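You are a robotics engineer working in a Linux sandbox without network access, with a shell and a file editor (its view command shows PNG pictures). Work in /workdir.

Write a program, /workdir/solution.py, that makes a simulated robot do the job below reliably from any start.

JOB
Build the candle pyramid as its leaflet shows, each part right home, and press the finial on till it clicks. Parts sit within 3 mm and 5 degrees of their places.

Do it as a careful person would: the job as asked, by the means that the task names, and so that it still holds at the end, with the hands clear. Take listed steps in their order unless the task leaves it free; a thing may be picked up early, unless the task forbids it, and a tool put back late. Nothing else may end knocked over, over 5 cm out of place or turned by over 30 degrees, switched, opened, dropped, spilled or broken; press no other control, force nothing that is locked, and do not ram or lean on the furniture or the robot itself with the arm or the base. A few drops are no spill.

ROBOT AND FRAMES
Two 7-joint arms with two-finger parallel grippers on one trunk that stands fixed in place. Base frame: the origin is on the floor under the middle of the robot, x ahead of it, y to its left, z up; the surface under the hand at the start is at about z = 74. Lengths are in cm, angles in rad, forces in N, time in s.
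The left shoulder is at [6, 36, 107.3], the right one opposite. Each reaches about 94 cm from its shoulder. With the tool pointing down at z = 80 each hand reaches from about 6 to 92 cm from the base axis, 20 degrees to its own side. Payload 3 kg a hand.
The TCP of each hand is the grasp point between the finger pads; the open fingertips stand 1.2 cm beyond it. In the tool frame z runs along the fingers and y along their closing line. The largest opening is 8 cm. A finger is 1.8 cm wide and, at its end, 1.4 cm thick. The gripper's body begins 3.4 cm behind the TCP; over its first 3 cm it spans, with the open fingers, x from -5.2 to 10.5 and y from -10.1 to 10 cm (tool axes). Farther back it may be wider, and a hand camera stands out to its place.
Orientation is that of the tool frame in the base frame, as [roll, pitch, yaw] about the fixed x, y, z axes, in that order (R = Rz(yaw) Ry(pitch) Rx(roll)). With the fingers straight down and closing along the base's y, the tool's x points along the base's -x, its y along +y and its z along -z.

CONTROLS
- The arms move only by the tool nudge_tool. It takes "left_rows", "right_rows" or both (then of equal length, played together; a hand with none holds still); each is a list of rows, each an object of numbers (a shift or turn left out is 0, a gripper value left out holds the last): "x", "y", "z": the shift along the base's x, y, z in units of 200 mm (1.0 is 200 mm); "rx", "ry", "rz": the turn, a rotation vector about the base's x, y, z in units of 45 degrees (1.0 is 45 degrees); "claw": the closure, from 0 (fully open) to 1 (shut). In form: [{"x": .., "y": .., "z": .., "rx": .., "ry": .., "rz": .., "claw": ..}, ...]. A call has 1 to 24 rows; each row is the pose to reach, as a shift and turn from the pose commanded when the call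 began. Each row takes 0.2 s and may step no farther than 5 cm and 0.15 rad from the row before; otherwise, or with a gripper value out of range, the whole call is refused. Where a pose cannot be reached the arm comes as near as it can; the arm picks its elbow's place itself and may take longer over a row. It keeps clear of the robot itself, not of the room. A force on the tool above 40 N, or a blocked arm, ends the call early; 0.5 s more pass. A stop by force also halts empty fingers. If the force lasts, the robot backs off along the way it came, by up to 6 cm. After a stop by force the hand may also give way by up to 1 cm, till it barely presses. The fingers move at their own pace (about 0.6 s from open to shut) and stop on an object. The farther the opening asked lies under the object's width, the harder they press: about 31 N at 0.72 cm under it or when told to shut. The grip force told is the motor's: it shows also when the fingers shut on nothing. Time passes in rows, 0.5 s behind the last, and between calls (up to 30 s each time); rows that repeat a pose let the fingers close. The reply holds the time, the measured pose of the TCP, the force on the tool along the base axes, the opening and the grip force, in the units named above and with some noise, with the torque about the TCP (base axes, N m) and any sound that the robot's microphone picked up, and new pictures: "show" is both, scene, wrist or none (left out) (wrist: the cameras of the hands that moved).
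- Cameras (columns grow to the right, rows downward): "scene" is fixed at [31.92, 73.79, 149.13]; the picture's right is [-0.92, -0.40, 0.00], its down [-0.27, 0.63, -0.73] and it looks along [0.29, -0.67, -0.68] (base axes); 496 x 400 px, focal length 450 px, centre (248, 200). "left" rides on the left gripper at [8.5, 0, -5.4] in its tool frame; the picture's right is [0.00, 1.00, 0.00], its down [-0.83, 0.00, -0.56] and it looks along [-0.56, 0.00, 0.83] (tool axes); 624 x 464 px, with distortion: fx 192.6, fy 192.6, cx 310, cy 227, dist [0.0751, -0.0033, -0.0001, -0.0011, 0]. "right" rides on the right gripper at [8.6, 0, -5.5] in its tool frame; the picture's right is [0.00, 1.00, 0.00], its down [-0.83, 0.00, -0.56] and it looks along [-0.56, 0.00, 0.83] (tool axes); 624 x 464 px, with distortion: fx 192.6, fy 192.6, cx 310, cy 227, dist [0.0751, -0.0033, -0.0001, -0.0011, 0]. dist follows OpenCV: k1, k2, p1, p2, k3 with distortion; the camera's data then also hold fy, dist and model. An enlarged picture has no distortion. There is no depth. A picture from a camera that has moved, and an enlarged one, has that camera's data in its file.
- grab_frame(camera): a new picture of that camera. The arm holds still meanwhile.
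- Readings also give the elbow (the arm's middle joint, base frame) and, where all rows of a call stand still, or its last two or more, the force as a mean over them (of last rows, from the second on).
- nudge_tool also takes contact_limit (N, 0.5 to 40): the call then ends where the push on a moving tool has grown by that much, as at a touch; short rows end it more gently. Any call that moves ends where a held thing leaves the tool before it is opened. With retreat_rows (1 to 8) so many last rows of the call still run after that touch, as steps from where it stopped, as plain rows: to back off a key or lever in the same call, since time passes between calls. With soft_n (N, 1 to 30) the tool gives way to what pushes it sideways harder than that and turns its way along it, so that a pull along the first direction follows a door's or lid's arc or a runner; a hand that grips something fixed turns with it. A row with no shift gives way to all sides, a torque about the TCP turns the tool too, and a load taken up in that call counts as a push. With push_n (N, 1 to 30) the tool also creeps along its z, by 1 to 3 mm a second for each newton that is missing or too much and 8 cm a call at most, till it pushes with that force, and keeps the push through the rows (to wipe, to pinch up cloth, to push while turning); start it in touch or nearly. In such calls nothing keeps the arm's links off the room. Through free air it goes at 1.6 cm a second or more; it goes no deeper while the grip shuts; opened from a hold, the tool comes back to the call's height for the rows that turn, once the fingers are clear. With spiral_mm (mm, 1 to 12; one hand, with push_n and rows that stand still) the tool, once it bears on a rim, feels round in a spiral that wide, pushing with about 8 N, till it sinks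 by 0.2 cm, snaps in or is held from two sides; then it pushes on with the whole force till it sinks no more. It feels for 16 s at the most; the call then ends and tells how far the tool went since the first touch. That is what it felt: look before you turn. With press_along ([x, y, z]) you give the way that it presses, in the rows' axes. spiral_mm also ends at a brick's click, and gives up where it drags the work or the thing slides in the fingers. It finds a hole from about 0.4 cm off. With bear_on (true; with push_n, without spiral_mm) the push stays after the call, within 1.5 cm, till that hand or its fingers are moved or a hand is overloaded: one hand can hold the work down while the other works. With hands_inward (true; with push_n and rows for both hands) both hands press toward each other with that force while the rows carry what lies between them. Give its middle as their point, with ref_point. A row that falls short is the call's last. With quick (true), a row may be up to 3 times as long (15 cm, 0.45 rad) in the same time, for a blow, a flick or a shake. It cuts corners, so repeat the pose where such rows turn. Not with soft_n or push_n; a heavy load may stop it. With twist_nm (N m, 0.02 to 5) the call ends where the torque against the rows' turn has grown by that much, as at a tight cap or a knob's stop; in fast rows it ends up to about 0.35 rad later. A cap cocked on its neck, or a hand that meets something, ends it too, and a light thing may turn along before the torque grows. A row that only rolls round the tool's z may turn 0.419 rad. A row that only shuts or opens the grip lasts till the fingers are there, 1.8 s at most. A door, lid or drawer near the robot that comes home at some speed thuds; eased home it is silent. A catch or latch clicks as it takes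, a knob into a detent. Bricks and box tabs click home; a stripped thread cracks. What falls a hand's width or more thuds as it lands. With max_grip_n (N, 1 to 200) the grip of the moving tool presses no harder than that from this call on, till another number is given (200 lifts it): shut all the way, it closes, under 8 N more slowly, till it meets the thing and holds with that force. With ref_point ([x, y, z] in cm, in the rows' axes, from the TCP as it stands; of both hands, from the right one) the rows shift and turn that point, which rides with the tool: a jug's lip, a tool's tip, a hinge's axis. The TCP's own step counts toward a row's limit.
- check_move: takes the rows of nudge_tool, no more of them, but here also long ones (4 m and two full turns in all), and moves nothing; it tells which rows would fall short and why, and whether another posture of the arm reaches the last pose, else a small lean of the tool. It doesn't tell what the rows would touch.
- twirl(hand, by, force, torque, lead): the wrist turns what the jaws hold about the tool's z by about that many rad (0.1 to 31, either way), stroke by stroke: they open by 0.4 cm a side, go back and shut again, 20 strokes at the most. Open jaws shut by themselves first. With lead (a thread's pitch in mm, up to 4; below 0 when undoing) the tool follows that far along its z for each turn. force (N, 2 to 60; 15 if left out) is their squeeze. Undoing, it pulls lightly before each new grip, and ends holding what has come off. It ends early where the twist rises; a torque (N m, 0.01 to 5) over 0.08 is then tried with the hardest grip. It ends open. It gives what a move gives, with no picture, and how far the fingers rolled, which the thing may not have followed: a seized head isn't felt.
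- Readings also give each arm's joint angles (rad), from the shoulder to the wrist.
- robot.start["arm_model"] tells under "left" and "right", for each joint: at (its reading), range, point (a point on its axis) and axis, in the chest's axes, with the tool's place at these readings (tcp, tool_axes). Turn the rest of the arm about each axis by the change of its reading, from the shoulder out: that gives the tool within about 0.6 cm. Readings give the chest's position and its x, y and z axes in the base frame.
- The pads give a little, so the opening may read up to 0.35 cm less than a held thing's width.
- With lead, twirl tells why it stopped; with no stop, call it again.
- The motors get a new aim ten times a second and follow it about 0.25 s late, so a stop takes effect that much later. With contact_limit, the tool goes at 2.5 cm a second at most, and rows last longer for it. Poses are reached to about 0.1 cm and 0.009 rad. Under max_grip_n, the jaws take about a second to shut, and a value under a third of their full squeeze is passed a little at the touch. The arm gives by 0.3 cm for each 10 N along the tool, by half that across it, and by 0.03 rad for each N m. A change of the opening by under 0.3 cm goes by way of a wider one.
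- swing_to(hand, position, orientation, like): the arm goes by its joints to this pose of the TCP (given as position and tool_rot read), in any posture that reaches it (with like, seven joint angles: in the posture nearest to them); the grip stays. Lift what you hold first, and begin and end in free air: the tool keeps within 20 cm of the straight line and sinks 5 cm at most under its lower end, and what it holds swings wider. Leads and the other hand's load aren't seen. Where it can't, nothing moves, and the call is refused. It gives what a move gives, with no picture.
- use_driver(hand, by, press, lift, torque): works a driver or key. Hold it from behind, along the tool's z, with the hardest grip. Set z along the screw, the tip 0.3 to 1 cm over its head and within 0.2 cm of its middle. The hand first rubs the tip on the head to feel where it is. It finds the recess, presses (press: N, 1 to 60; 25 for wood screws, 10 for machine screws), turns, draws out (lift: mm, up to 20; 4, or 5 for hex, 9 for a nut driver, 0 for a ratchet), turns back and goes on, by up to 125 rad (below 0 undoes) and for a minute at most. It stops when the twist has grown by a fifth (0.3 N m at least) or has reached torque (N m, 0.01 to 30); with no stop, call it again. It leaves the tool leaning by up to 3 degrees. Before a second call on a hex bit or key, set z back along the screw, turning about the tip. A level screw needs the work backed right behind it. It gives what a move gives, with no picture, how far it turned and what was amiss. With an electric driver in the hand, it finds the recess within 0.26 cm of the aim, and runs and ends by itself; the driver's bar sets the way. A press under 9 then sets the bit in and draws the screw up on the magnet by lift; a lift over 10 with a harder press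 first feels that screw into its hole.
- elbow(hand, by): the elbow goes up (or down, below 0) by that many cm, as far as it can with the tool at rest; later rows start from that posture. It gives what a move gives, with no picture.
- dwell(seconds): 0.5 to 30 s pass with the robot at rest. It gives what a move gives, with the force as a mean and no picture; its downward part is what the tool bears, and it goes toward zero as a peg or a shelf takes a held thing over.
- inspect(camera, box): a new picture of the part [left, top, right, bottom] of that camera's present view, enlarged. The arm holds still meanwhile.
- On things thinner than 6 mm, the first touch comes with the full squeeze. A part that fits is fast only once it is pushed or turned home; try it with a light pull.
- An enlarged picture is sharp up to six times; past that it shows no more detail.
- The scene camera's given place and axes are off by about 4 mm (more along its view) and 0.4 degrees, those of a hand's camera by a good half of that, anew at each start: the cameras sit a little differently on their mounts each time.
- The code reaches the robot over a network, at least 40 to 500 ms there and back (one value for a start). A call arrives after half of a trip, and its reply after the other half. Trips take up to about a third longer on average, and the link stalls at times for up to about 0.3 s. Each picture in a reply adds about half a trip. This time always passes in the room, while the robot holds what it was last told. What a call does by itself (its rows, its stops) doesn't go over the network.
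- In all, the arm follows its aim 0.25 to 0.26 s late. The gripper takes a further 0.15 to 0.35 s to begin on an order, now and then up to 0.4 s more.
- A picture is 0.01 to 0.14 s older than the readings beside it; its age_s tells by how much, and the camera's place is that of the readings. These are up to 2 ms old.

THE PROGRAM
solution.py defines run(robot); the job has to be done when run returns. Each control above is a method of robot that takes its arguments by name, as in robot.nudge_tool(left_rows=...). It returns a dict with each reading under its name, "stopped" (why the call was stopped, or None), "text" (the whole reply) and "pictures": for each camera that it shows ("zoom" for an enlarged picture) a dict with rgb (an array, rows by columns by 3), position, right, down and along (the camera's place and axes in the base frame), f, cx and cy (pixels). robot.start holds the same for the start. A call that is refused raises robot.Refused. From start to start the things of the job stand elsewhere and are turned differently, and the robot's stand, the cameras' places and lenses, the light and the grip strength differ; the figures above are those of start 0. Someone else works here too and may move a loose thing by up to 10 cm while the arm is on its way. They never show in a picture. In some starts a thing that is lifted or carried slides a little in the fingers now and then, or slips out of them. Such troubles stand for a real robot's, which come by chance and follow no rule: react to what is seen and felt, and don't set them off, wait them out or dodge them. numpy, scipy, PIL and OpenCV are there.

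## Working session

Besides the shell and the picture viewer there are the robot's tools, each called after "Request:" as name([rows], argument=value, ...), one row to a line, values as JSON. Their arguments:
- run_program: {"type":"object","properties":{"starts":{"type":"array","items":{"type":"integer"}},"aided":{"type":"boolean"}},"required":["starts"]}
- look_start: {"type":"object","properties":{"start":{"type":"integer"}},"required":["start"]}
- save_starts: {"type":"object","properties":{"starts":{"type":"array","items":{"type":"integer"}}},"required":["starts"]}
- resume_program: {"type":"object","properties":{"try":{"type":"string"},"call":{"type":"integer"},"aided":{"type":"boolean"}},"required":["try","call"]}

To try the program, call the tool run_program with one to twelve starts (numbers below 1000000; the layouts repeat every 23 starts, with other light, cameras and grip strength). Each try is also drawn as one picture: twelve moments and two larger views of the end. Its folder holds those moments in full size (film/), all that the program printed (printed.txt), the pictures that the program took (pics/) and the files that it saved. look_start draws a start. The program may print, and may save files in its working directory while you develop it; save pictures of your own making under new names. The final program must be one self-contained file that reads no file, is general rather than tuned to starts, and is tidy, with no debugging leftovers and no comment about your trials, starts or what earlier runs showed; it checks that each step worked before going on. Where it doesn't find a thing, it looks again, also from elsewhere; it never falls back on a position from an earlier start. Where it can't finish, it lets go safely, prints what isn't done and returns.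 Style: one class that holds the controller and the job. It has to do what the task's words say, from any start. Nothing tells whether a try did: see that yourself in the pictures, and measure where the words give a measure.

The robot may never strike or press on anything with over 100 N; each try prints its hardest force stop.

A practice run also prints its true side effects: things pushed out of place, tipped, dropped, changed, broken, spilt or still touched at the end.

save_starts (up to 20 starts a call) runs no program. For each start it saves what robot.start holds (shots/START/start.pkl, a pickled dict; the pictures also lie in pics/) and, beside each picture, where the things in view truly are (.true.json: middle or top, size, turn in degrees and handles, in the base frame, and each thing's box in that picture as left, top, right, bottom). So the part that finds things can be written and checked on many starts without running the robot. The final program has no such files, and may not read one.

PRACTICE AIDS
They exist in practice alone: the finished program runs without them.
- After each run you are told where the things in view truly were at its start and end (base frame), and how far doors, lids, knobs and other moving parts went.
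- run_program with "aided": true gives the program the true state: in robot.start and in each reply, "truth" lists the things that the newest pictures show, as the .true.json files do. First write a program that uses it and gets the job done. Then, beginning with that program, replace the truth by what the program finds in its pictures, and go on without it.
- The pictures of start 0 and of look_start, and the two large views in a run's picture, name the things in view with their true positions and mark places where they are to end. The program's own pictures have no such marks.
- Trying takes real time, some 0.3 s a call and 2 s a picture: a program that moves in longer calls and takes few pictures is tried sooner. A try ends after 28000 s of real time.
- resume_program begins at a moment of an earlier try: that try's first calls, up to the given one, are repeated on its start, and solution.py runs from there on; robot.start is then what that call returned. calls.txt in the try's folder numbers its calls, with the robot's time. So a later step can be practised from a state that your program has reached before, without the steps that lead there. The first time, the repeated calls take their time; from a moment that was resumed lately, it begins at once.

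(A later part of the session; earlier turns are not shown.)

```bash
cd /workdir && cat src/00_head.py src/10_geometry.py src/20_parts.py src/25_maps.py
```

```text
"""Builds the candle pyramid in the order of its leaflet."""
import itertools
from types import SimpleNamespace as Record

import cv2
import numpy as np
from scipy.spatial import ConvexHull
from scipy.spatial.transform import Rotation

# ---------------------------------------------------------------- poses and solids (cm, rad)
UP = np.array([0.0, 0.0, 1.0])


def pose(position=(0, 0, 0), turn=(0, 0, 0)):
    """4x4 pose from a position and a rotation vector."""
    result = np.eye(4)
    result[:3, :3] = cv2.Rodrigues(np.array(turn, float))[0]
    result[:3, 3] = position
    return result


def spin(angle):
    return pose(turn=(0, 0, angle))


def inverse(place):
    result = np.eye(4)
    result[:3, :3] = place[:3, :3].T
    result[:3, 3] = -place[:3, 3] @ place[:3, :3]
    return result


def moved(place, points):
    return points @ place[:3, :3].T + place[:3, 3]


def turn_of(place):
    return Rotation.from_matrix(place[..., :3, :3]).as_rotvec()


def shifted(place, shift=(0, 0, 0), turn=(0, 0, 0)):
    """The pose shifted, and turned about its own origin, along the outer axes."""
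    result = pose(turn=turn) @ place
    result[:3, 3] = place[:3, 3] + shift
    return result


def length(vectors):
    return np.sqrt(np.square(vectors).sum(-1))


def unit(vectors):
    vectors = np.asarray(vectors, float)
    return vectors / np.maximum(length(vectors), 1e-9)[..., None]


def angle_between(a, b):
    return np.arccos(np.clip((unit(a) * unit(b)).sum(-1), -1, 1))


def wrapped(angle, period=2 * np.pi):
    return (angle + period / 2) % period - period / 2


def heading(place):
    return np.arctan2(place[1, 0], place[0, 0])


def levelled(place, direction=UP):
    """The pose turned by the least amount that lays its z axis along the direction."""
    axis = place[:3, 2]
    return shifted(place, turn=unit(np.cross(axis, direction)) * angle_between(axis, direction))


def polar(radius, angles, height=0.0):
    return np.stack(np.broadcast_arrays(radius * np.cos(angles), radius * np.sin(angles), height), -1)


def circle(radius, corners=24):
    return polar(radius, np.arange(corners) * 2 * np.pi / corners)[:, :2]


def rectangle(x0, x1, y0, y1):
    return [(x0, y0), (x1, y0), (x1, y1), (x0, y1)]


def fractions(span, step):
    count = max(1, int(span / step + 0.537))
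    return (np.arange(count) + 0.5) / count


def distance_table(outline):
    """Signed distance to a polygon on a grid, as (table, origin, cell)."""
    cell = max(0.04, np.ptp(outline, axis=0).max() / 160)
    origin = outline.min(0) - 1.5
    shape = ((outline.max(0) + 1.5 - origin) / cell).astype(int) + 1
    grid = origin + cell * np.moveaxis(np.indices(shape), 0, -1)
    nearest, inside = np.full(shape, np.inf), np.zeros(shape, bool)
    for a, b in zip(outline, np.roll(outline, -1, 0)):
        side, offset = b - a, grid - a
        along = np.clip(offset @ side / max(side @ side, 1e-12), 0, 1)
        nearest = np.minimum(nearest, length(offset - along[..., None] * side))
        left = side[0] * offset[..., 1] - side[1] * offset[..., 0] > 0
        inside ^= ((a[1] <= grid[..., 1]) != (b[1] <= grid[..., 1])) & (left == (side[1] > 0))
    return np.where(inside, -nearest, nearest).astype(np.float32), origin, cell


def make_solid(edges, faces, outline, low, high, lathed, material, place, hollow):
    """edges: rows of point, tangent, two face normals and crease (1 convex, -1 concave, 0 smooth)."""
    def stacked(groups):
        return np.concatenate([np.stack(np.broadcast_arrays(*group), -2).reshape(-1, len(group), 3)
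                               for group in groups]) @ place[:3, :3].T

    crease = np.concatenate([np.full(np.prod(np.broadcast(*e[:4]).shape) // 3, e[4]) for e in edges])
    edges, faces = stacked([e[:4] for e in edges]), stacked(faces)
    edges[:, 0] += place[:3, 3]
    faces[:, 0] += place[:3, 3]
    return Record(edges=edges, crease=crease, faces=faces, outline=outline, table=None, low=np.array(low),
                  high=np.array(high), lathed=lathed, material=material, local=inverse(place), hollow=hollow,
                  corners=edges[ConvexHull(edges[:, 0]).vertices, 0])


def crease_of(side, following):
    if angle_between(side, following) < 0.45:
        return 0
    return 1 if side[0] * following[1] - side[1] * following[0] > 0 else -1


def lathe(material, profile, place=np.eye(4), step=0.2):
    """Solid of revolution about z; the profile runs in (radius, height) from the underside to the top."""
    profile = np.array(profile, float)
    sides = unit(np.diff(profile, axis=0))
    edges, faces = [], []
    for i, (a, b) in enumerate(zip(profile, profile[1:])):
        out, rise = sides[i][1], -sides[i][0]
        if i > 0 and a[0] > 0.05:
            ring = 2 * np.pi * fractions(max(6.3 * a[0], 20 * step), step)
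            edges.append((polar(a[0], ring, a[1]), polar(1, ring + np.pi / 2), polar(out, ring, rise),
                          polar(sides[i - 1][1], ring, -sides[i - 1][0]), crease_of(sides[i - 1], sides[i])))
        if abs(out) > 0.1:
            ring, half = 2 * np.pi * fractions(48, 1), np.pi / 48
            line = a + fractions(length(b - a), step)[:, None] * (b - a)
            edges.append((polar(line[:, :1], ring, line[:, 1:]), polar(sides[i][0], ring, sides[i][1]),
                          polar(out, ring - half, rise), polar(out, ring + half, rise), 0))
        for radius, height in a + fractions(length(b - a), 1.6 * step)[:, None] * (b - a):
            ring = 2 * np.pi * fractions(6.3 * radius, 1.6 * step)
            faces.append((polar(radius, ring, height), polar(out, ring, rise)))
    radius, heights = profile[:, 0].max(), profile[:, 1]
    outline = np.vstack([profile, profile[::-1] * [-1, 1]])
    return make_solid(edges, faces, outline, (-radius, -radius, heights.min()), (radius, radius, heights.max()),
                      True, material, place, False)


def prism(material, outline, bottom, top, place=np.eye(4), step=0.2, hollow=False):
    """A counter-clockwise outline drawn out along z; a hollow one only adds the rims of a hole."""
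    outline = np.array(outline, float)
    corners = np.c_[outline, np.zeros(len(outline))]
    sides = np.roll(corners, -1, 0) - corners
    normals = np.cross(unit(sides), UP) * (-1 if hollow else 1)
    heights = (bottom + fractions(top - bottom, step) * (top - bottom))[:, None] * UP
    edges, faces = [], []
    for i, (corner, side, normal) in enumerate(zip(corners, sides, normals)):
        line = corner + fractions(length(side), step)[:, None] * side
        edges += [(line + top * UP, unit(side), normal, UP, 1), (line + bottom * UP, unit(side), normal, -UP, 1)]
        if not hollow:
            edges.append((corner + heights, UP, normal, normals[i - 1], crease_of(sides[i - 1], side)))
            faces.append((line[::2, None] + heights[::2], normal))
    low, high = outline.min(0), outline.max(0)
    grid = np.array(list(itertools.product(*(a + fractions(b - a, 1.6 * step) * (b - a) for a, b in zip(low, high)))))
    grid = grid[[cv2.pointPolygonTest(outline.astype(np.float32), tuple(p), False) > 0 for p in grid]]
    faces += [(np.c_[grid, np.full(len(grid), z)], way * UP) for z, way in ((top, 1), (bottom, -1))]
    return make_solid(edges, faces, outline, (*low, bottom), (*high, top), False, material, place, hollow)


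def block(material, x, y, z, place=np.eye(4), step=0.2):
    return prism(material, rectangle(*x, *y), *z, place, step)


def solid_distance(solid, points):
    """Signed distance of points, given in the solid's own axes."""
    if solid.table is None:
        solid.table = distance_table(solid.outline)
    table, origin, cell = solid.table
    x, y, z = points[..., 0], points[..., 1], points[..., 2]
    u, v = (np.hypot(x, y), z) if solid.lathed else (x, y)
    u, v = (u - origin[0]) / cell + 0.5, (v - origin[1]) / cell + 0.5
    i, j = np.clip(u, 0, table.shape[0] - 1), np.clip(v, 0, table.shape[1] - 1)
    flat = table[i.astype(int), j.astype(int)] + cell * np.maximum(np.abs(u - i), np.abs(v - j))
    if solid.lathed:
        return flat
    axial = np.maximum(solid.low[2] - z, z - solid.high[2])
    return np.where((flat > 0) & (axial > 0), np.hypot(flat, axial), np.maximum(flat, axial))


def shape_distance(shape, points):
    return np.min([solid_distance(s, moved(s.local, points)) for s in shape.solids], 0)


def make_shape(*solids):
    """Unites solids, leaving out the edges and faces that lie within another of them."""
    shape = Record(solids=[s for s in solids if not s.hollow])
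    holes = [s for s in solids if s.hollow]

    def outside(others, points):
        return np.all([np.ones(len(points), bool)] + [solid_distance(o, moved(o.local, points)) > 0 for o in others], 0)

    def rest(solid):
        return [] if solid.hollow else [o for o in shape.solids if o is not solid]

    kept = np.concatenate([outside(rest(s), s.edges[:, 0] - 0.06 * unit(s.edges[:, 2] + s.edges[:, 3])) for s in solids])
    shape.kept = kept
    shape.edges = np.concatenate([s.edges for s in solids])[kept]
    shape.crease = np.concatenate([s.crease for s in solids])[kept]
    kept = np.concatenate([outside(rest(s), s.faces[:, 0] + 0.05 * s.faces[:, 1])
                           & outside(holes, s.faces[:, 0] - 0.05 * s.faces[:, 1]) for s in shape.solids])
    shape.faces = np.concatenate([s.faces for s in shape.solids])[kept]
    shape.materials = np.concatenate([np.full(len(s.faces), s.material) for s in shape.solids])[kept]
    points = shape.edges[:, 0]
    shape.hull = points[ConvexHull(points).vertices]
    shape.middle = (points.min(0) + points.max(0)) / 2
    shape.radius = length(points - shape.middle).max()
    return shape


def hidden(points, eye, bodies):
    """Which points one of the bodies, each a (shape, pose), hides from the eye."""
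    result = np.zeros(len(points), bool)
    rays = eye - points
    reach = length(rays)
    rays = rays / reach[:, None]
    for shape, place in bodies:
        offset = moved(place, shape.middle) - points
        along = np.clip((offset * rays).sum(1), 0, reach)
        passing = np.flatnonzero((length(offset - along[:, None] * rays) < shape.radius) & ~result)
        for solid in shape.solids if len(passing) else ():
            local = solid.local @ inverse(place)
            start, way = moved(local, points[passing]), rays[passing] @ local[:3, :3].T + 1e-9
            ends = np.stack([(solid.low - start) / way, (solid.high - start) / way])
            enter, leave = np.maximum(ends.min(0).max(1), 0.05), np.minimum(ends.max(0).min(1), reach[passing] - 2.5)
            hit = np.flatnonzero(enter < leave)
            if len(hit):
                steps = enter[hit, None] + (leave - enter)[hit, None] * fractions(14, 1)
                depth = solid_distance(solid, start[hit, None] + steps[..., None] * way[hit, None]).min(1)
                result[passing[hit[depth < -0.035]]] = True
    return result


def outline_points(shape, place, eye, others=(), most=500):
    """Indices of the edge samples that show as lines from the eye."""
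    sight = moved(inverse(place), eye) - shape.edges[:, 0]
    a, b = ((sight * shape.edges[:, k]).sum(1) > 0 for k in (2, 3))
    index = np.flatnonzero(np.where(a & b, shape.crease != 0, (a ^ b) & (shape.crease >= 0)))
    if len(index) > most:
        index = index[np.linspace(0, len(index) - 1, most).astype(int)]
    return index[~hidden(moved(place, shape.edges[index, 0]), eye, [(shape, place), *others])]


# ---------------------------------------------------------------- the things of the job
PALE, OAK, WALNUT, CHERRY, RED, FIR, BRASS, WHITE, FELT, TABLE, PAPER, STEEL = range(12)
ACROSS_X = pose(turn=np.full(3, 2 * np.pi / 3 / np.sqrt(3)))    # draws a (y, z) outline out along x
ACROSS_Y = pose(turn=(np.pi / 2, 0, 0))                         # draws an (x, z) outline out along y
BASE_TOP, DISC_TOP, SHAFT_TOP, HUB_TOP, TRAY_TOP = 2.19, 0.77, 14.08, 1.8, 0.9
CUPS = [(x, y, BASE_TOP) for x in (-5.53, 5.53) for y in (-6.59, 6.59)]
PEGS = [spin(k * 2 * np.pi / 3) @ pose((4, 0, DISC_TOP)) for k in range(3)]
SOCKETS = [spin(k * np.pi / 3) @ pose((2, 0, HUB_TOP)) for k in range(6)]
SQUARE = np.array(rectangle(-0.36, 0.36, -0.36, 0.36))


def turned(material, *profile, place=np.eye(4), step=0.2):
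    """A lathed solid with flat ends, from its profile as radius, height, radius, height, ..."""
    corners = np.reshape(profile, (-1, 2))
    return lathe(material, np.vstack([corners[0] * (0, 1), corners, corners[-1] * (0, 1)]), place, step)


def bore(radius, bottom, top, x=0.0):
    return prism(WALNUT, circle(radius, 12), bottom, top, pose((x, 0, 0)), hollow=True)


def base_shape():
    angles = np.arange(96) * np.pi / 48
    rim = polar(10.3 + 0.55 * np.abs(np.cos(8 * angles)), angles)[:, :2]
    cups = [turned(BRASS, 1.48, 0, 1.48, .17, .93, .17, .93, 1.45, .98, 1.45, .98, 1.6, .725, 1.6, .725, .2,
                   place=pose(cup)) for cup in CUPS]
    return make_shape(prism(WALNUT, rim, 0, .72, step=.35), turned(WALNUT, 10.3, .7, 10.3, BASE_TOP, step=.35), *cups,
                      turned(BRASS, 1.2, 0, 1.2, .19, .39, .19, .39, 2.88, .29, 2.98, place=pose((0, 0, BASE_TOP))),
                      bore(.52, .8, BASE_TOP, -7.8), bore(.52, .8, BASE_TOP, 7.8))


def turntable_shape():
    return make_shape(turned(PALE, 5.79, 0, 5.79, DISC_TOP, step=.25),
                      turned(PALE, 1.29, DISC_TOP, 1.1, 1.12, 1.1, 3.39, .6, 4, .6, SHAFT_TOP),
                      turned(BRASS, .328, SHAFT_TOP, .328, 16.89, .25, 16.97), bore(.43, 0, 3),
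                      *[turned(PALE, .3, 0, .3, 1.04, .22, 1.12, place=peg) for peg in PEGS])


def pillar_shape():
    half = np.reshape([.38, 0, .484, .12, .484, 1.34, .885, 1.34, .885, 2.15, .57, 2.43, .85, 2.79, .6, 3.25, .85, 5,
                       .896, 6.845], (-1, 2))
    return make_shape(turned(CHERRY, *half, *(half[-2::-1] * (1, -1) + (0, 13.69))))


def bar_shape():
    end, middle = polar(1.6, np.linspace(-2.29, 2.29, 17)) + (7.81, 0, 0), polar(1.8, np.linspace(.73, 2.41, 8))
    half = np.vstack([end, middle])[:, :2]
    return make_shape(prism(WALNUT, np.vstack([half, -half]), 0, 1.38),
                      bore(.553, 0, 1.38, -7.81), bore(.7, 0, 1.38), bore(.553, 0, 1.38, 7.81))


def vane_shape():
    half = np.reshape([3.2, .55, 7.37, 2, 8.4, 2.18, 9.05, 2.01, 9.66, 1.69, 10.24, .98], (-1, 2))
    blade = np.vstack([half * (1, -1), (10.47, 0), half[::-1]])
    return make_shape(block(PALE, (-.54, 3.27), (-.58, .58), (0, 1.15), step=.15),
                      block(PALE, (-.33, .33), (-.33, .33), (-1.29, .05), step=.12),
                      prism(PALE, blade, -.115, .115, pose((0, 0, .57), (np.pi / 6, 0, 0))))


def tray_shape(*racks):
    return make_shape(block(FELT, (-16, 16), (-12.5, 12.5), (0, TRAY_TOP), step=.45),
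                      *[block(OAK, x, y, (TRAY_TOP - .05, top), step=.3) for x, y, top in racks])


def make_kind(name, shape, period, mark, material, rests=()):
    """period: the turn about z after which it looks the same (0 if round); mark: a point within its main
    material; rests: the (roll, pitch) in degrees in which it can lie, apart from upright."""
    rests = [pose(turn=Rotation.from_euler('xy', rest, degrees=True).as_rotvec()) for rest in [(0, 0), *rests]]
    return Record(name=name, shape=shape, period=period, mark=np.array(mark, float), material=material, rests=rests)


BASE = make_kind('base', base_shape(), np.pi, (3.5, 0, BASE_TOP), WALNUT)
TURNTABLE = make_kind('turntable', turntable_shape(), 2 * np.pi / 3, (-3, 0, DISC_TOP), PALE, [(0, 108)])
TREE = make_kind('fir tree', make_shape(
    turned(PALE, 1.1, 0, 1.1, 1.58), bore(.35, 0, 1),
    turned(FIR, 1.49, 1.58, .7, 2.88, 1.195, 2.88, .5, 4.18, .84, 4.18, .04, 5.99)), 0, (0, 0, 2.6), FIR,
    [(0, 103)])
TOADSTOOL = make_kind('toadstool', make_shape(
    turned(WHITE, 1.1, 0, 1.1, 1.42, .95, 1.45, .72, 3.08), bore(.35, 0, 1),
    turned(RED, 1.445, 3.08, 1.39, 3.56, 1.14, 4.05, .85, 4.3, .45, 4.5)), 0, (0, 0, 3.6), RED, [(0, 84)])
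ACORN = make_kind('acorn', make_shape(
    turned(WALNUT, 1.1, 0, 1.1, 1.38, .72, 1.4, 1.38, 2.16, 1.37, 2.82), bore(.35, 0, 1),
    turned(CHERRY, 1.22, 2.82, 1.23, 3.89, .785, 4.56, .1, 5.25)), 0, (0, 0, 3.7), CHERRY, [(0, 91)])
CANDLE = make_kind('candle', make_shape(turned(RED, .6, 0, .694, .09, .694, 5.3, .15, 6.05)), 0, (0, 0, 3), RED,
                   [(0, 90)])
PILLAR = make_kind('pillar', pillar_shape(), 0, (0, 0, 6.85), CHERRY, [(0, 90)])
BAR = make_kind('bridge bar', bar_shape(), np.pi, (3.5, 0, .7), WALNUT, [(90, 0)])
HUB = make_kind('hub', make_shape(
    turned(CHERRY, 2.895, 0, 2.895, HUB_TOP), bore(.374, 0, HUB_TOP),
    *[prism(CHERRY, SQUARE, -1.4, 0, socket, .12, hollow=True) for socket in SOCKETS]), np.pi / 3, (0, 0, .9), CHERRY,
    [(0, 90), (0, 180)])
VANE = make_kind('vane', vane_shape(), 2 * np.pi, (7.6, 0, .57), PALE, [(-37, 8), (-80, -6), (155, 4), (102, -6)])
FINIAL = make_kind('finial', make_shape(
    turned(WALNUT, 1.1, 0, 1.09, .43, .8, .7, 1.11, 1.5, 1.08, 2.41, .68, 2.88, .18, 3.41), bore(.39, 0, 1)), 0,
    (0, 0, 1.7), WALNUT, [(0, 90)])
CANDLE_TRAY = make_kind('candle tray', tray_shape(((10.5, 13.5), (-11, 11), 2.4), ((-3, 7.5), (-9.5, -6.5), 2.4)),
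                        2 * np.pi, (0, 0, TRAY_TOP), FELT)
VANE_TRAY = make_kind('vane tray', tray_shape(((-15, 15), (8.8, 11.2), 2.72)), 2 * np.pi, (0, 0, TRAY_TOP), FELT)
LEAFLET = make_kind('leaflet', make_shape(
    prism(PAPER, [(0, 0), (19.8, 0), (12.5, 27.3), (-.2, .5)], -21, 21, ACROSS_Y, .6)), 2 * np.pi, (1, 0, 4), PAPER)
# ---------------------------------------------------------------- height maps of the table
MAP_ORIGIN, MAP_CELL, MAP_SHAPE = np.array([20.0, -75.0]), 0.25, (400, 640)
MAP_SPOTS = (MAP_ORIGIN + MAP_CELL * np.moveaxis(np.indices(MAP_SHAPE), 0, -1)).astype(np.float32)


def cells_of(points):
    return tuple(np.clip((points[..., k] - MAP_ORIGIN[k]) / MAP_CELL + 0.5, 0, MAP_SHAPE[k] - 1).astype(np.int32)
                 for k in (0, 1))


def height_at(heights, points):
    return heights[cells_of(points)]


def disc(radius):
    span = np.arange(-int(radius / MAP_CELL + 0.5), int(radius / MAP_CELL + 0.5) + 1) * MAP_CELL
    return np.uint8(np.hypot(span, span[:, None]) <= radius + MAP_CELL / 2)


def height_map(bodies, ground, ceiling=np.inf):
    """The top of the bodies over each cell, leaving out the solids that reach above the ceiling."""
    heights = np.full(MAP_SHAPE, -np.inf, np.float32)
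    for shape, place in bodies:
        for solid in shape.solids:
            points = moved(place, np.vstack([solid.faces[:, 0], solid.edges[:, 0]]))
            if points[:, 2].max() < ceiling:
                np.maximum.at(heights, cells_of(points), points[:, 2])
    return np.maximum(cv2.morphologyEx(np.maximum(heights, 0), cv2.MORPH_CLOSE, np.ones((5, 5))), ground)
```

```bash
cd /workdir && cat src/30_edges.py src/40_search.py src/50_arms.py
```

```text
# ---------------------------------------------------------------- fitting a shape to pictures
def pixels_of(view, points):
    """Image coordinates and depths of points in a view."""
    local = (points - view.place[:3, 3]) @ view.place[:3, :3]
    depth = np.maximum(local[..., 2], 0.5)
    return view.f * local[..., :2] / depth[..., None] + view.centre, depth


def in_picture(view, pixels, border=2):
    return np.all((pixels >= border) & (pixels <= np.array(view.rgb.shape[1::-1]) - 1 - border), -1)


def sampled(image, pixels):
    flat = pixels.reshape(-1, pixels.shape[-2], 2).astype(np.float32)
    values = cv2.remap(image, flat, None, cv2.INTER_LINEAR, borderMode=cv2.BORDER_REPLICATE)
    return values.reshape(pixels.shape[:-1] + image.shape[2:])


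def edge_matches(view, shape, place, index, reach):
    """The strongest picture edges within reach (cm) across each of the shape's edge samples."""
    points = moved(place, shape.edges[index, 0])
    pixels, depth = pixels_of(view, points)
    along = pixels_of(view, points + 0.01 * shape.edges[index, 1] @ place[:3, :3].T)[0] - pixels
    good = in_picture(view, pixels, 4) & (length(along) * depth / view.f > 0.0025)
    if good.sum() < 6:
        return None
    points, pixels, along, cell = points[good], pixels[good], unit(along[good]), depth[good] / view.f
    across = along[:, ::-1] * [-1, 1]
    stride = max(1.0, reach / np.median(cell) / 24)
    count = int(reach / np.median(cell) / stride) + 4
    offsets = np.arange(-count, count + 1) * stride
    line = pixels[:, None] + offsets[:, None] * across[:, None]
    tones = np.mean([sampled(view.smooth, line + k * 1.5 * along[:, None]) for k in (-1, 0, 1)], 0)
    slope = length(tones[:, 2:] - tones[:, :-2])
    before, peak, after = slope[:, :-2], slope[:, 1:-1], slope[:, 2:]
    strength = peak / (tones[:, 2:-2].mean(-1) + 40) * ((peak > before) & (peak >= after))
    found = offsets[2:-2] + stride * 0.5 * (before - after) / np.minimum(before + after - 2 * peak, -1e-6)
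    best = np.argsort(-strength, 1)[:, :5]
    strength, found = np.take_along_axis(strength, best, 1), np.take_along_axis(found, best, 1)
    normals = np.c_[across, -((pixels - view.centre) * across).sum(1) / view.f] @ view.place[:3, :3].T
    return Record(points=points, normals=normals, offsets=found * cell[:, None], cell=cell, index=index[good],
                  weights=strength ** 2 / (strength ** 2 + 0.09 ** 2))


def nearest_edges(matches, expected, spread):
    """Soft choice of each sample's edge around the expected offset, as (offset, weight)."""
    spread = np.maximum(spread, 0.7 * matches.cell)
    likely = matches.weights * np.exp(-0.5 * ((matches.offsets - expected[:, None]) / spread[:, None]) ** 2)
    sharp = likely ** 2
    offset = (sharp * matches.offsets).sum(1) / np.maximum(sharp.sum(1), 1e-12)
    return offset, likely.max(1) ** 2 / (likely.max(1) + 0.1) / (spread / 0.02) ** 2


def joined(records):
    return Record(**{key: np.concatenate([vars(r)[key] for r in records]) for key in vars(records[0])})


def pose_rates(matches, origin):
    """How each sample moves across its edge when the shape shifts, or turns about the origin."""
    return np.c_[matches.normals, np.cross(matches.points - origin, matches.normals)]


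def solve_matches(matches, rates, stiffness, drift, first, last):
    """The step that best lays the samples on their edges, held back by a prior."""
    step = np.zeros(rates.shape[1])
    for spread in np.geomspace(first, last, 6):
        offset, weight = nearest_edges(matches, rates @ step, spread)
        weighted = rates.T * weight / 0.06 ** 2
        firmness = weighted @ rates + stiffness
        step = np.linalg.solve(firmness, weighted @ offset - stiffness @ drift)
    return step, firmness


def fit_shape(shape, start, views, others, reach, spreads, axes=np.eye(3)):
    """Refines a pose on the views' edges. spreads: how far its middle may shift along and turn about the axes."""
    basis = np.kron(np.eye(2), axes)
    stiffness = basis @ np.diag(1 / np.square(spreads)) @ basis.T
    centring = pose(shape.middle)
    first = middle = start @ centring
    place, fine = start, False
    for attempt in itertools.count():
        if attempt == 0 or fine:
            shown = [outline_points(shape, place, v.place[:3, 3], [*others, *v.hands]) for v in views]
        found = [edge_matches(v, shape, place, index, reach) for v, index in zip(views, shown)]
        if not any(found):
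            return Record(place=start, quality=0.0, qualities=[0.0] * len(views), doubt=np.inf)
        matches = joined([m for m in found if m])
        rates = pose_rates(matches, middle[:3, 3])
        drift = np.r_[middle[:3, 3] - first[:3, 3], turn_of(middle @ inverse(first))]
        step, firmness = solve_matches(matches, rates, stiffness, drift, reach / 2, max(reach / 6, 0.015))
        origin, middle = middle[:3, 3], shifted(middle, step[:3], step[3:])
        place = middle @ inverse(centring)
        if fine:
            break
        fine, reach = reach < 0.2, reach / 1.8

    def quality(m):
        miss = np.abs(m.offsets - (pose_rates(m, origin) @ step)[:, None])
        return (m.weights * np.exp(-0.5 * (miss / np.maximum(0.035, 0.9 * m.cell[:, None])) ** 2)).max(1).mean()

    return Record(place=place, quality=quality(matches), qualities=[quality(m) if m else 0.0 for m in found],
                  doubt=np.sqrt(np.linalg.eigvalsh(np.linalg.inv(firmness)[:3, :3]).max()), found=found)


# ---------------------------------------------------------------- finding a thing in pictures
# Each material's log tones against those of the table top: three means, then three spreads.
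TONES = np.array([[.31, -.11, .25, .05, .07, .35], [.44, -.31, -.05, .05, .06, .35], [.47, -.07, -.50, .08, .06, .35],
                  [.69, -.33, -.35, .08, .07, .35], [1.1, .00, -.85, .20, .08, .35], [-.32, -.30, -.45, .10, .08, .35],
                  [.50, -.85, -.25, .09, .22, .50], [.26, .03, .05, .04, .04, .35], [.17, .15, .00, .04, .04, .30],
                  [.00, .00, -.05, .04, .04, .30], [.22, .06, .40, .04, .04, .25]])
TONE_LOW, TONE_CELL, TONE_BINS = np.array([-.6, -1.4, -2.2]), np.array([.032, .032, .22]), (64, 58, 16)
HEADINGS = 8


def affinity_table():
    """For each material and colour code, how well the colour suits it compared with the best material."""
    tones = TONE_LOW + TONE_CELL * (np.indices(TONE_BINS).reshape(3, -1).T + 0.5)
    density = np.array([(1 + np.square((tones - t[:3]) / t[3:]).sum(1) / 5) ** -4 for t in TONES])
    return np.sqrt(density / np.maximum(density.max(0), 0.03)).astype(np.float32)


AFFINITY = affinity_table()


def log_tones(rgb):
    """Red and blue against green, and green itself, as logarithms."""
    red, green, blue = np.moveaxis(np.log(np.asarray(rgb, np.float32) + 6), -1, 0)
    return np.stack([red - green, blue - green, green], -1)


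def table_tone(views):
    """The tone of the green table top, as the commonest greenish one."""
    tones = np.concatenate([log_tones(v.smooth[::4, ::4]).reshape(-1, 3) for v in views])
    tone = np.median(tones[np.argsort(tones[:, 0])[:len(tones) // 6]], 0)
    for _ in range(3):
        tone = np.median(tones[length(tones[:, :2] - tone[:2]) < 0.08], 0)
    return tone


def colour_codes(view, neutral):
    cells = ((log_tones(view.smooth) - neutral - TONE_LOW) / TONE_CELL).astype(int)
    return np.ravel_multi_index(tuple(np.moveaxis(cells, -1, 0)), TONE_BINS, 'clip').astype(np.uint16)


def ridge_maps(view):
    """For each heading of an edge's normal, the distance to the nearest such edge in quarter pixels."""
    tones = np.log(view.smooth + 25)
    gx, gy = (cv2.Sobel(tones, cv2.CV_32F, dx, 1 - dx) / 8 for dx in (1, 0))
    xx, xy, yy = (gx * gx).sum(-1), (gx * gy).sum(-1), (gy * gy).sum(-1)
    angle, slope = 0.5 * np.arctan2(2 * xy, xx - yy), 4000 * np.sqrt(xx + yy)
    ridges = cv2.Canny((slope * np.cos(angle)).astype(np.int16), (slope * np.sin(angle)).astype(np.int16),
                       90, 170, L2gradient=True) > 0
    masks = [ridges & (np.abs(wrapped(angle - k * np.pi / HEADINGS, np.pi)) < 0.34) for k in range(HEADINGS)]
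    return np.array([np.minimum(4 * cv2.distanceTransform(np.uint8(~m), cv2.DIST_L2, 3), 255) for m in masks], np.uint8)


def painted(view, bodies):
    """An image in which each pixel has a bit set for each material of the bodies that lies in its line of sight."""
    image = np.zeros(view.rgb.shape[:2], np.uint16)
    for shape, place in bodies:
        for solid in shape.solids:
            pixels, depth = pixels_of(view, moved(place, solid.corners))
            if depth.min() > 1:
                mask = np.zeros_like(image)
                cv2.fillConvexPoly(mask, cv2.convexHull(np.clip(pixels, -3000, 3000).astype(np.int32)), 1 << solid.material)
                image |= cv2.dilate(mask, np.ones((3, 3)))
    return image


def few(count, most):
    return np.random.default_rng(0).permutation(count)[:most]


def read_pixels(view, local):
    """Row, column and whether it is seen, for points in the camera's axes."""
    pixels = view.f * local[..., :2] / np.maximum(local[..., 2:], 0.5) + view.centre + 0.5
    column, row = (np.clip(pixels[..., k], 0, view.rgb.shape[1 - k] - 1).astype(np.int32) for k in (0, 1))
    return row, column, view.clear[row, column]


def colour_evidence(view, material, row, column):
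    """A colour that a known thing accounts for counts for less."""
    return AFFINITY[material, view.codes[row, column]] * (1 - 0.5 * (view.claimed[row, column] >> material & 1))


def likeness(shape, poses, views, blur=None, samples=40):
    """How well the views show the shape at each pose: by its colours and, given a blur (cm), its edges too."""
    index = few(len(shape.faces), samples)
    faces, materials = shape.faces[index].astype(np.float32), shape.materials[index]
    index = few(len(shape.edges), 700)
    edges, crease = shape.edges[index].astype(np.float32), shape.crease[index]
    sums = np.zeros((4, len(poses)))
    for view in views:
        local = (inverse(view.place) @ poses).astype(np.float32)
        middle = local[:, :3, :3] @ shape.middle + local[:, :3, 3]
        near = np.flatnonzero(in_picture(view, view.f * middle[:, :2] / np.maximum(middle[:, 2:], 0.5) + view.centre,
                                         -0.5 * view.f * shape.radius / np.maximum(middle[:, 2:], 5)))
        turns, shifts = local[near, :3, :3].transpose(0, 2, 1), local[near, :3, 3]
        eyes = -np.einsum('nij,nj->ni', turns, shifts)

        def facing(samples, k):
            return eyes @ samples[:, k].T - (samples[:, 0] * samples[:, k]).sum(1)

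        row, column, seen = read_pixels(view, faces[:, 0] @ turns + shifts[:, None])
        weight = seen * np.maximum(facing(faces, 1), 0) / length(eyes)[:, None]
        sums[:2, near] += (weight * colour_evidence(view, materials, row, column)).sum(1), weight.sum(1)
        if blur:
            a, b = facing(edges, 2) > 0, facing(edges, 3) > 0
            n, k = np.nonzero(np.where(a & b, crease != 0, (a ^ b) & (crease >= 0)))
            points, along = (edges[k, :2] @ turns[n]).transpose(1, 0, 2)
            points = points + shifts[n]
            along = along[:, :2] * points[:, 2:] - points[:, :2] * along[:, 2:]
            way = np.rint(np.arctan2(along[:, 0], -along[:, 1]) * HEADINGS / np.pi).astype(int) % HEADINGS
            row, column, seen = read_pixels(view, points)
            miss = view.ridges[way, row, column] * points[:, 2] / (4 * view.f * blur)
            weight = seen * np.where(a & b, 0.4, 1.0)[n, k]
            sums[2:, near] += np.bincount(n, weight / (1 + miss ** 2), len(near)), np.bincount(n, weight, len(near))
    colour = sums[0] / (sums[1] + samples / 25)
    return colour * (sums[2] / (sums[3] + 8) if blur else 1)


def settled(shape, poses, floor):
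    """The poses, each raised or lowered till the shape rests on the floor map."""
    points = np.vstack([shape.hull[few(len(shape.hull), 90)], shape.edges[few(len(shape.edges), 40), 0]])
    points = points @ poses[:, :3, :3].transpose(0, 2, 1) + poses[:, None, :3, 3]
    poses = poses.copy()
    poses[:, 2, 3] += (height_at(floor, points) - points[..., 2]).max(1)
    return poses


def jiggled(shape, poses, spread, spin_spread, count, random):
    """For each pose, itself and count - 1 others near it."""
    turns = random.normal(size=(len(poses), count, 3)) * spread / shape.radius
    turns[..., :2] *= random.random((len(poses), count, 1)) < 0.5
    own = random.normal(size=(len(poses), count, 1)) * spin_spread * UP
    shifts = random.normal(size=turns.shape) * spread * 0.7
    turns[:, 0] = own[:, 0] = shifts[:, 0] = 0
    result = np.repeat(poses, count, 0)
    middles = result[:, :3, :3] @ shape.middle + result[:, :3, 3] + shifts.reshape(-1, 3)
    outer, inner = (Rotation.from_rotvec(t.reshape(-1, 3)).as_matrix() for t in (turns, own))
    result[:, :3, :3] = outer @ result[:, :3, :3] @ inner
    result[:, :3, 3] = middles - result[:, :3, :3] @ shape.middle
    return result


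def distinct(kind, poses, scores, count):
    """Indices of the best poses that differ in place or, for up to three at a place, in attitude."""
    marks, chosen = poses[:, :3, :3] @ kind.mark + poses[:, :3, 3], []
    axes = poses[:, :3, 2] if kind.period < 3 else poses[:, :3, :3].reshape(-1, 9) / 1.4
    for i in np.argsort(-scores):
        close = [j for j in chosen if length(marks[i] - marks[j]) < 0.6 * kind.shape.radius]
        if len(close) < 3 and all(length(axes[i] - axes[j]) > 0.45 for j in close):
            chosen.append(i)
        if len(chosen) == count:
            break
    return chosen


def guesses(kind, views, floor, area, count):
    """Likely poses of a kind of thing that rests on the floor map within the area's cells, best first."""
    shape, stride = kind.shape, max(2, int(kind.shape.radius / 2.5))
    spots = MAP_ORIGIN + MAP_CELL * stride * np.argwhere(area[::stride, ::stride])
    seeds, scores = [], []
    for rest in kind.rests:
        period = kind.period if abs(rest[2, 2]) > 0.99 and kind.period < 4 else 2 * np.pi
        attitudes = np.array([spin(2 * np.pi * k / 20) @ rest for k in range(max(1, round(20 * period / 2 / np.pi)))])
        attitudes[:, :3, 3] = -attitudes[:, :3, :3] @ kind.mark
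        marks = np.c_[spots, height_at(floor, spots) - moved(attitudes[0], shape.hull)[:, 2].min()]
        sums = np.zeros((2, len(marks)))
        for view in views:
            row, column, seen = read_pixels(view, moved(inverse(view.place), marks))
            sums += seen * colour_evidence(view, kind.material, row, column), seen
        likely = sums[0] / (sums[1] + 0.2)
        marks = marks[np.argsort(-likely)[:min(900, np.sum(likely > 0.3))]]
        poses = np.tile(attitudes, (len(marks), 1, 1, 1))
        poses[..., :3, 3] += marks[:, None]
        score = likeness(shape, poses.reshape(-1, 4, 4), views).reshape(poses.shape[:2])
        best = np.arange(len(marks))[:, None], np.argsort(-score, 1)[:, :2]
        seeds += list(poses[best].reshape(-1, 4, 4))
        scores += list(score[best].ravel())
    if not seeds:
        return []
    poses = np.array(seeds)[np.argsort(scores)[-1500:]]
    spread = 0.25 + 0.07 * shape.radius
    poses = poses[distinct(kind, poses, likeness(shape, poses, views, spread), count)]
    random = np.random.default_rng(0)
    for spread in np.geomspace(1.3 * spread, 0.12, 9):
        spin_spread = 0.6 * spread * kind.period if kind.period < 3.2 else 0
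        poses = settled(shape, jiggled(shape, poses, spread, spin_spread, 28, random), floor)
        scores = likeness(shape, poses, views, max(spread, 0.18), 70).reshape(-1, 28)
        poses = poses[28 * np.arange(len(scores)) + scores.argmax(1)]
    return [poses[i] for i in distinct(kind, poses, scores.max(1), count)]


def colour_match(shape, place, views, others):
    """The share of the shape's visible faces that has the right colour."""
    index = few(len(shape.faces), 240)
    points, normals = moved(place, shape.faces[index, 0]), shape.faces[index, 1] @ place[:3, :3].T
    sums = np.array([0, 2.0])
    for view in views:
        eye = view.place[:3, 3]
        row, column, _ = read_pixels(view, moved(inverse(view.place), points))
        weight = np.maximum((unit(eye - points) * normals).sum(1), 0) * in_picture(view, pixels_of(view, points)[0])
        weight[weight > 0] *= ~hidden(points[weight > 0], eye, [(shape, place), *others, *view.hands])
        sums += weight @ AFFINITY[shape.materials[index], view.codes[row, column]], weight.sum()
    return sums[0] / sums[1]
# ---------------------------------------------------------------- the hands and the arms
FINGER = make_shape(prism(STEEL, [(0, 1.2), (0, -.5), (.9, -2.2), (.9, -3.4), (2.5, -3.4), (2.5, -2.2), (1.5, -.5),
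                                  (1.5, 1.2)], -.9, .9, ACROSS_X, .33))
PALM = make_shape(
    prism(STEEL, [(-1.8, -3.4), (-2.3, -10.5), (2.3, -10.5), (1.8, -3.4)], -10.3, 10.3, ACROSS_Y, .6),
    prism(STEEL, [(-1.8, -3.5), (-3.2, -9), (-3.2, -11.3), (3.2, -11.3), (3.2, -9), (1.8, -3.5)], -6, 6, ACROSS_Y, .6))
FITTINGS = make_shape(
    block(STEEL, (-5.2, -2), (-1.7, 1.7), (-8.2, -4.4), step=.6),
    prism(STEEL, [(2.5, -9), (2.5, -10.5), (8, -9.2), (11.1, -6.9), (9.2, -4.8), (7.3, -6.1)], -1.3, 1.3, ACROSS_Y, .6),
    prism(STEEL, circle(4.6, 16), -16, -11.2, step=.8), prism(STEEL, circle(5.5, 16), -26, -16, step=1.5),
    block(STEEL, (-2.5, 2.5), (3, 9.5), (-15.5, -11), step=1))
HAND_BALLS = np.array([(0, 0, -2), (0, -5, -7), (0, 5, -7), (6, 0, -7), (0, 0, -15), (0, 0, -23)], float)
BALL = 7.0          # radius of the balls that stand for a hand and its arm
FULL_OPENING = 8.0


def skin(shape, spacing):
    """Points about that far apart on a shape's surface, those on its creases first."""
    points = np.vstack([shape.edges[shape.crease > 0, 0], shape.faces[:, 0]])
    return points[np.unique(np.floor(points / spacing), axis=0, return_index=True)[1]].astype(np.float32)


FINGER_SKIN = np.vstack([FINGER.hull, skin(FINGER, 0.6)])
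BODY_SKIN = np.vstack([PALM.hull, FITTINGS.hull, skin(PALM, 1.2), skin(FITTINGS, 1.2)])


def finger_places(opening):
    return [spin(angle) @ pose((0, opening / 2, 0)) for angle in (0, np.pi)]


def finger_skin(opening):
    return np.vstack([moved(place, FINGER_SKIN) for place in finger_places(opening)])


def hand_bodies(tool, opening):
    return [(FINGER, tool @ place) for place in finger_places(opening - 0.1)] + [(PALM, tool), (FITTINGS, tool)]


def pointing(position, yaw=0.0, tilt=0.0):
    """A tool pose with the fingers down, tilted ahead (camera low) and then turned about the vertical."""
    return pose(position, (0, 0, yaw)) @ pose(turn=(0, np.pi - tilt, 0))


def frame(position, axes):
    place = pose(position)
    place[:3, :3] = Rotation.from_matrix(np.transpose(axes)).as_matrix()
    return place


def make_arm(name, start):
    """An arm's kinematic model in the base frame; its readings and calibration are added later."""
    model, chest = start['arm_model'][name], frame(start['chest position'], start['chest axes'])
    axes, (low, high) = unit(model['axis']) @ chest[:3, :3].T, np.transpose(model['range'])
    return Record(name=name, side=1 if name == 'left' else -1, at=np.array(model['at']), axes=axes,
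                  points=moved(chest, np.array(model['point'])), crosses=np.cross(np.eye(3), axes[:, None]),
                  home=chest @ frame(model['tcp'], model['tool_axes']),
                  low=np.maximum(low + 0.08, [-9, -9, -9, 0.3, -2.3, 0.2, -9]),
                  high=np.minimum(high - 0.08, [9, 9, 9, 9, 2.3, 9, 9]))


def arm_chain(arm, joints):
    """The tool's poses, and each joint's points and axes, for rows of joint angles."""
    turn, shift = np.tile(np.eye(3), (len(joints), 1, 1)), 0
    points, axes = np.empty((2, len(joints), 7, 3))
    for k, angle in enumerate((joints - arm.at).T[..., None, None]):
        points[:, k], axes[:, k] = turn @ arm.points[k] + shift, turn @ arm.axes[k]
        cross = arm.crosses[k]
        turn = turn @ (np.eye(3) + np.sin(angle) * cross + (1 - np.cos(angle)) * (cross @ cross))
        shift = points[:, k] - turn @ arm.points[k]
    tools = np.tile(np.eye(4), (len(joints), 1, 1))
    tools[:, :3, :3], tools[:, :3, 3] = turn, shift
    return tools @ arm.home, points, axes


def arm_balls(arm, joints):
    """Centres of the balls that cover the forearm and the wrist."""
    _, points, axes = arm_chain(arm, joints)
    elbow, wrist, across = points[:, 3], points[:, 5], axes[:, 5]
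    return np.stack([wrist + 4 * across, wrist - 4 * across,
                     *[wrist + share * (elbow - wrist) for share in (0.25, 0.5, 0.75, 1)]], 1)


def spread_over(tools, points):
    """Points given in the tool frame, for each of the tool poses."""
    return points @ tools[:, :3, :3].transpose(0, 2, 1) + tools[:, None, :3, 3]


def solve_arm(arm, targets):
    """Joint angles with the elbow up for each tool pose, and their strain (infinite where out of reach)."""
    joints = np.tile(arm.at * [1, 1, 0, 1, 0, 1, 1], (len(targets), 1))
    middle, ease = (arm.low + arm.high) / 2, np.array([1, 1, .6, 1, 1, 1, 3])
    for attempt in range(16):
        tools, points, axes = arm_chain(arm, joints)
        twist = np.cross(tools[:, :3, :3], targets[:, :3, :3], axis=1).sum(2)
        error = np.c_[(targets[:, :3, 3] - tools[:, :3, 3]) / 40, twist / 2]
        if attempt == 0:
            match = (tools[:, :3, :2] * targets[:, :3, :2]).sum((1, 2))
            joints[:, 6] += np.arctan2((twist * axes[:, 6]).sum(1), match)
            continue
        rates = np.concatenate([np.cross(axes, tools[:, None, :3, 3] - points) / 40, axes], 2)
        pull = -joints * [0, 0, .15, 0, .1, 0, 0] * (attempt < 12)
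        eased = rates * ease[:, None]
        wanted = error - np.einsum('njk,nj->nk', rates, pull)
        step = pull + (eased @ np.linalg.solve(rates.transpose(0, 2, 1) @ eased + 0.004 * np.eye(6),
                                               wanted[..., None]))[..., 0]
        joints += step / np.maximum(1, np.abs(step).max(1, keepdims=True) / 0.5)
        joints[:, :6] = np.clip(joints[:, :6], arm.low[:6], arm.high[:6])
    joints[:, 6] = middle[6] + wrapped(joints[:, 6] - middle[6])
    margin = np.minimum(joints - arm.low, arm.high - joints)
    crossed = np.maximum(0, -arm.side * points[:, 5, 1] - 8)
    strain = np.square(np.maximum(0, 1 - margin / 0.4)).sum(1) + 0.2 * joints[:, 4] ** 2 + (crossed / 14) ** 2
    return joints, np.where((length(error) < 0.004) & (margin.min(1) >= 0) & (crossed < 28), strain, np.inf)
```

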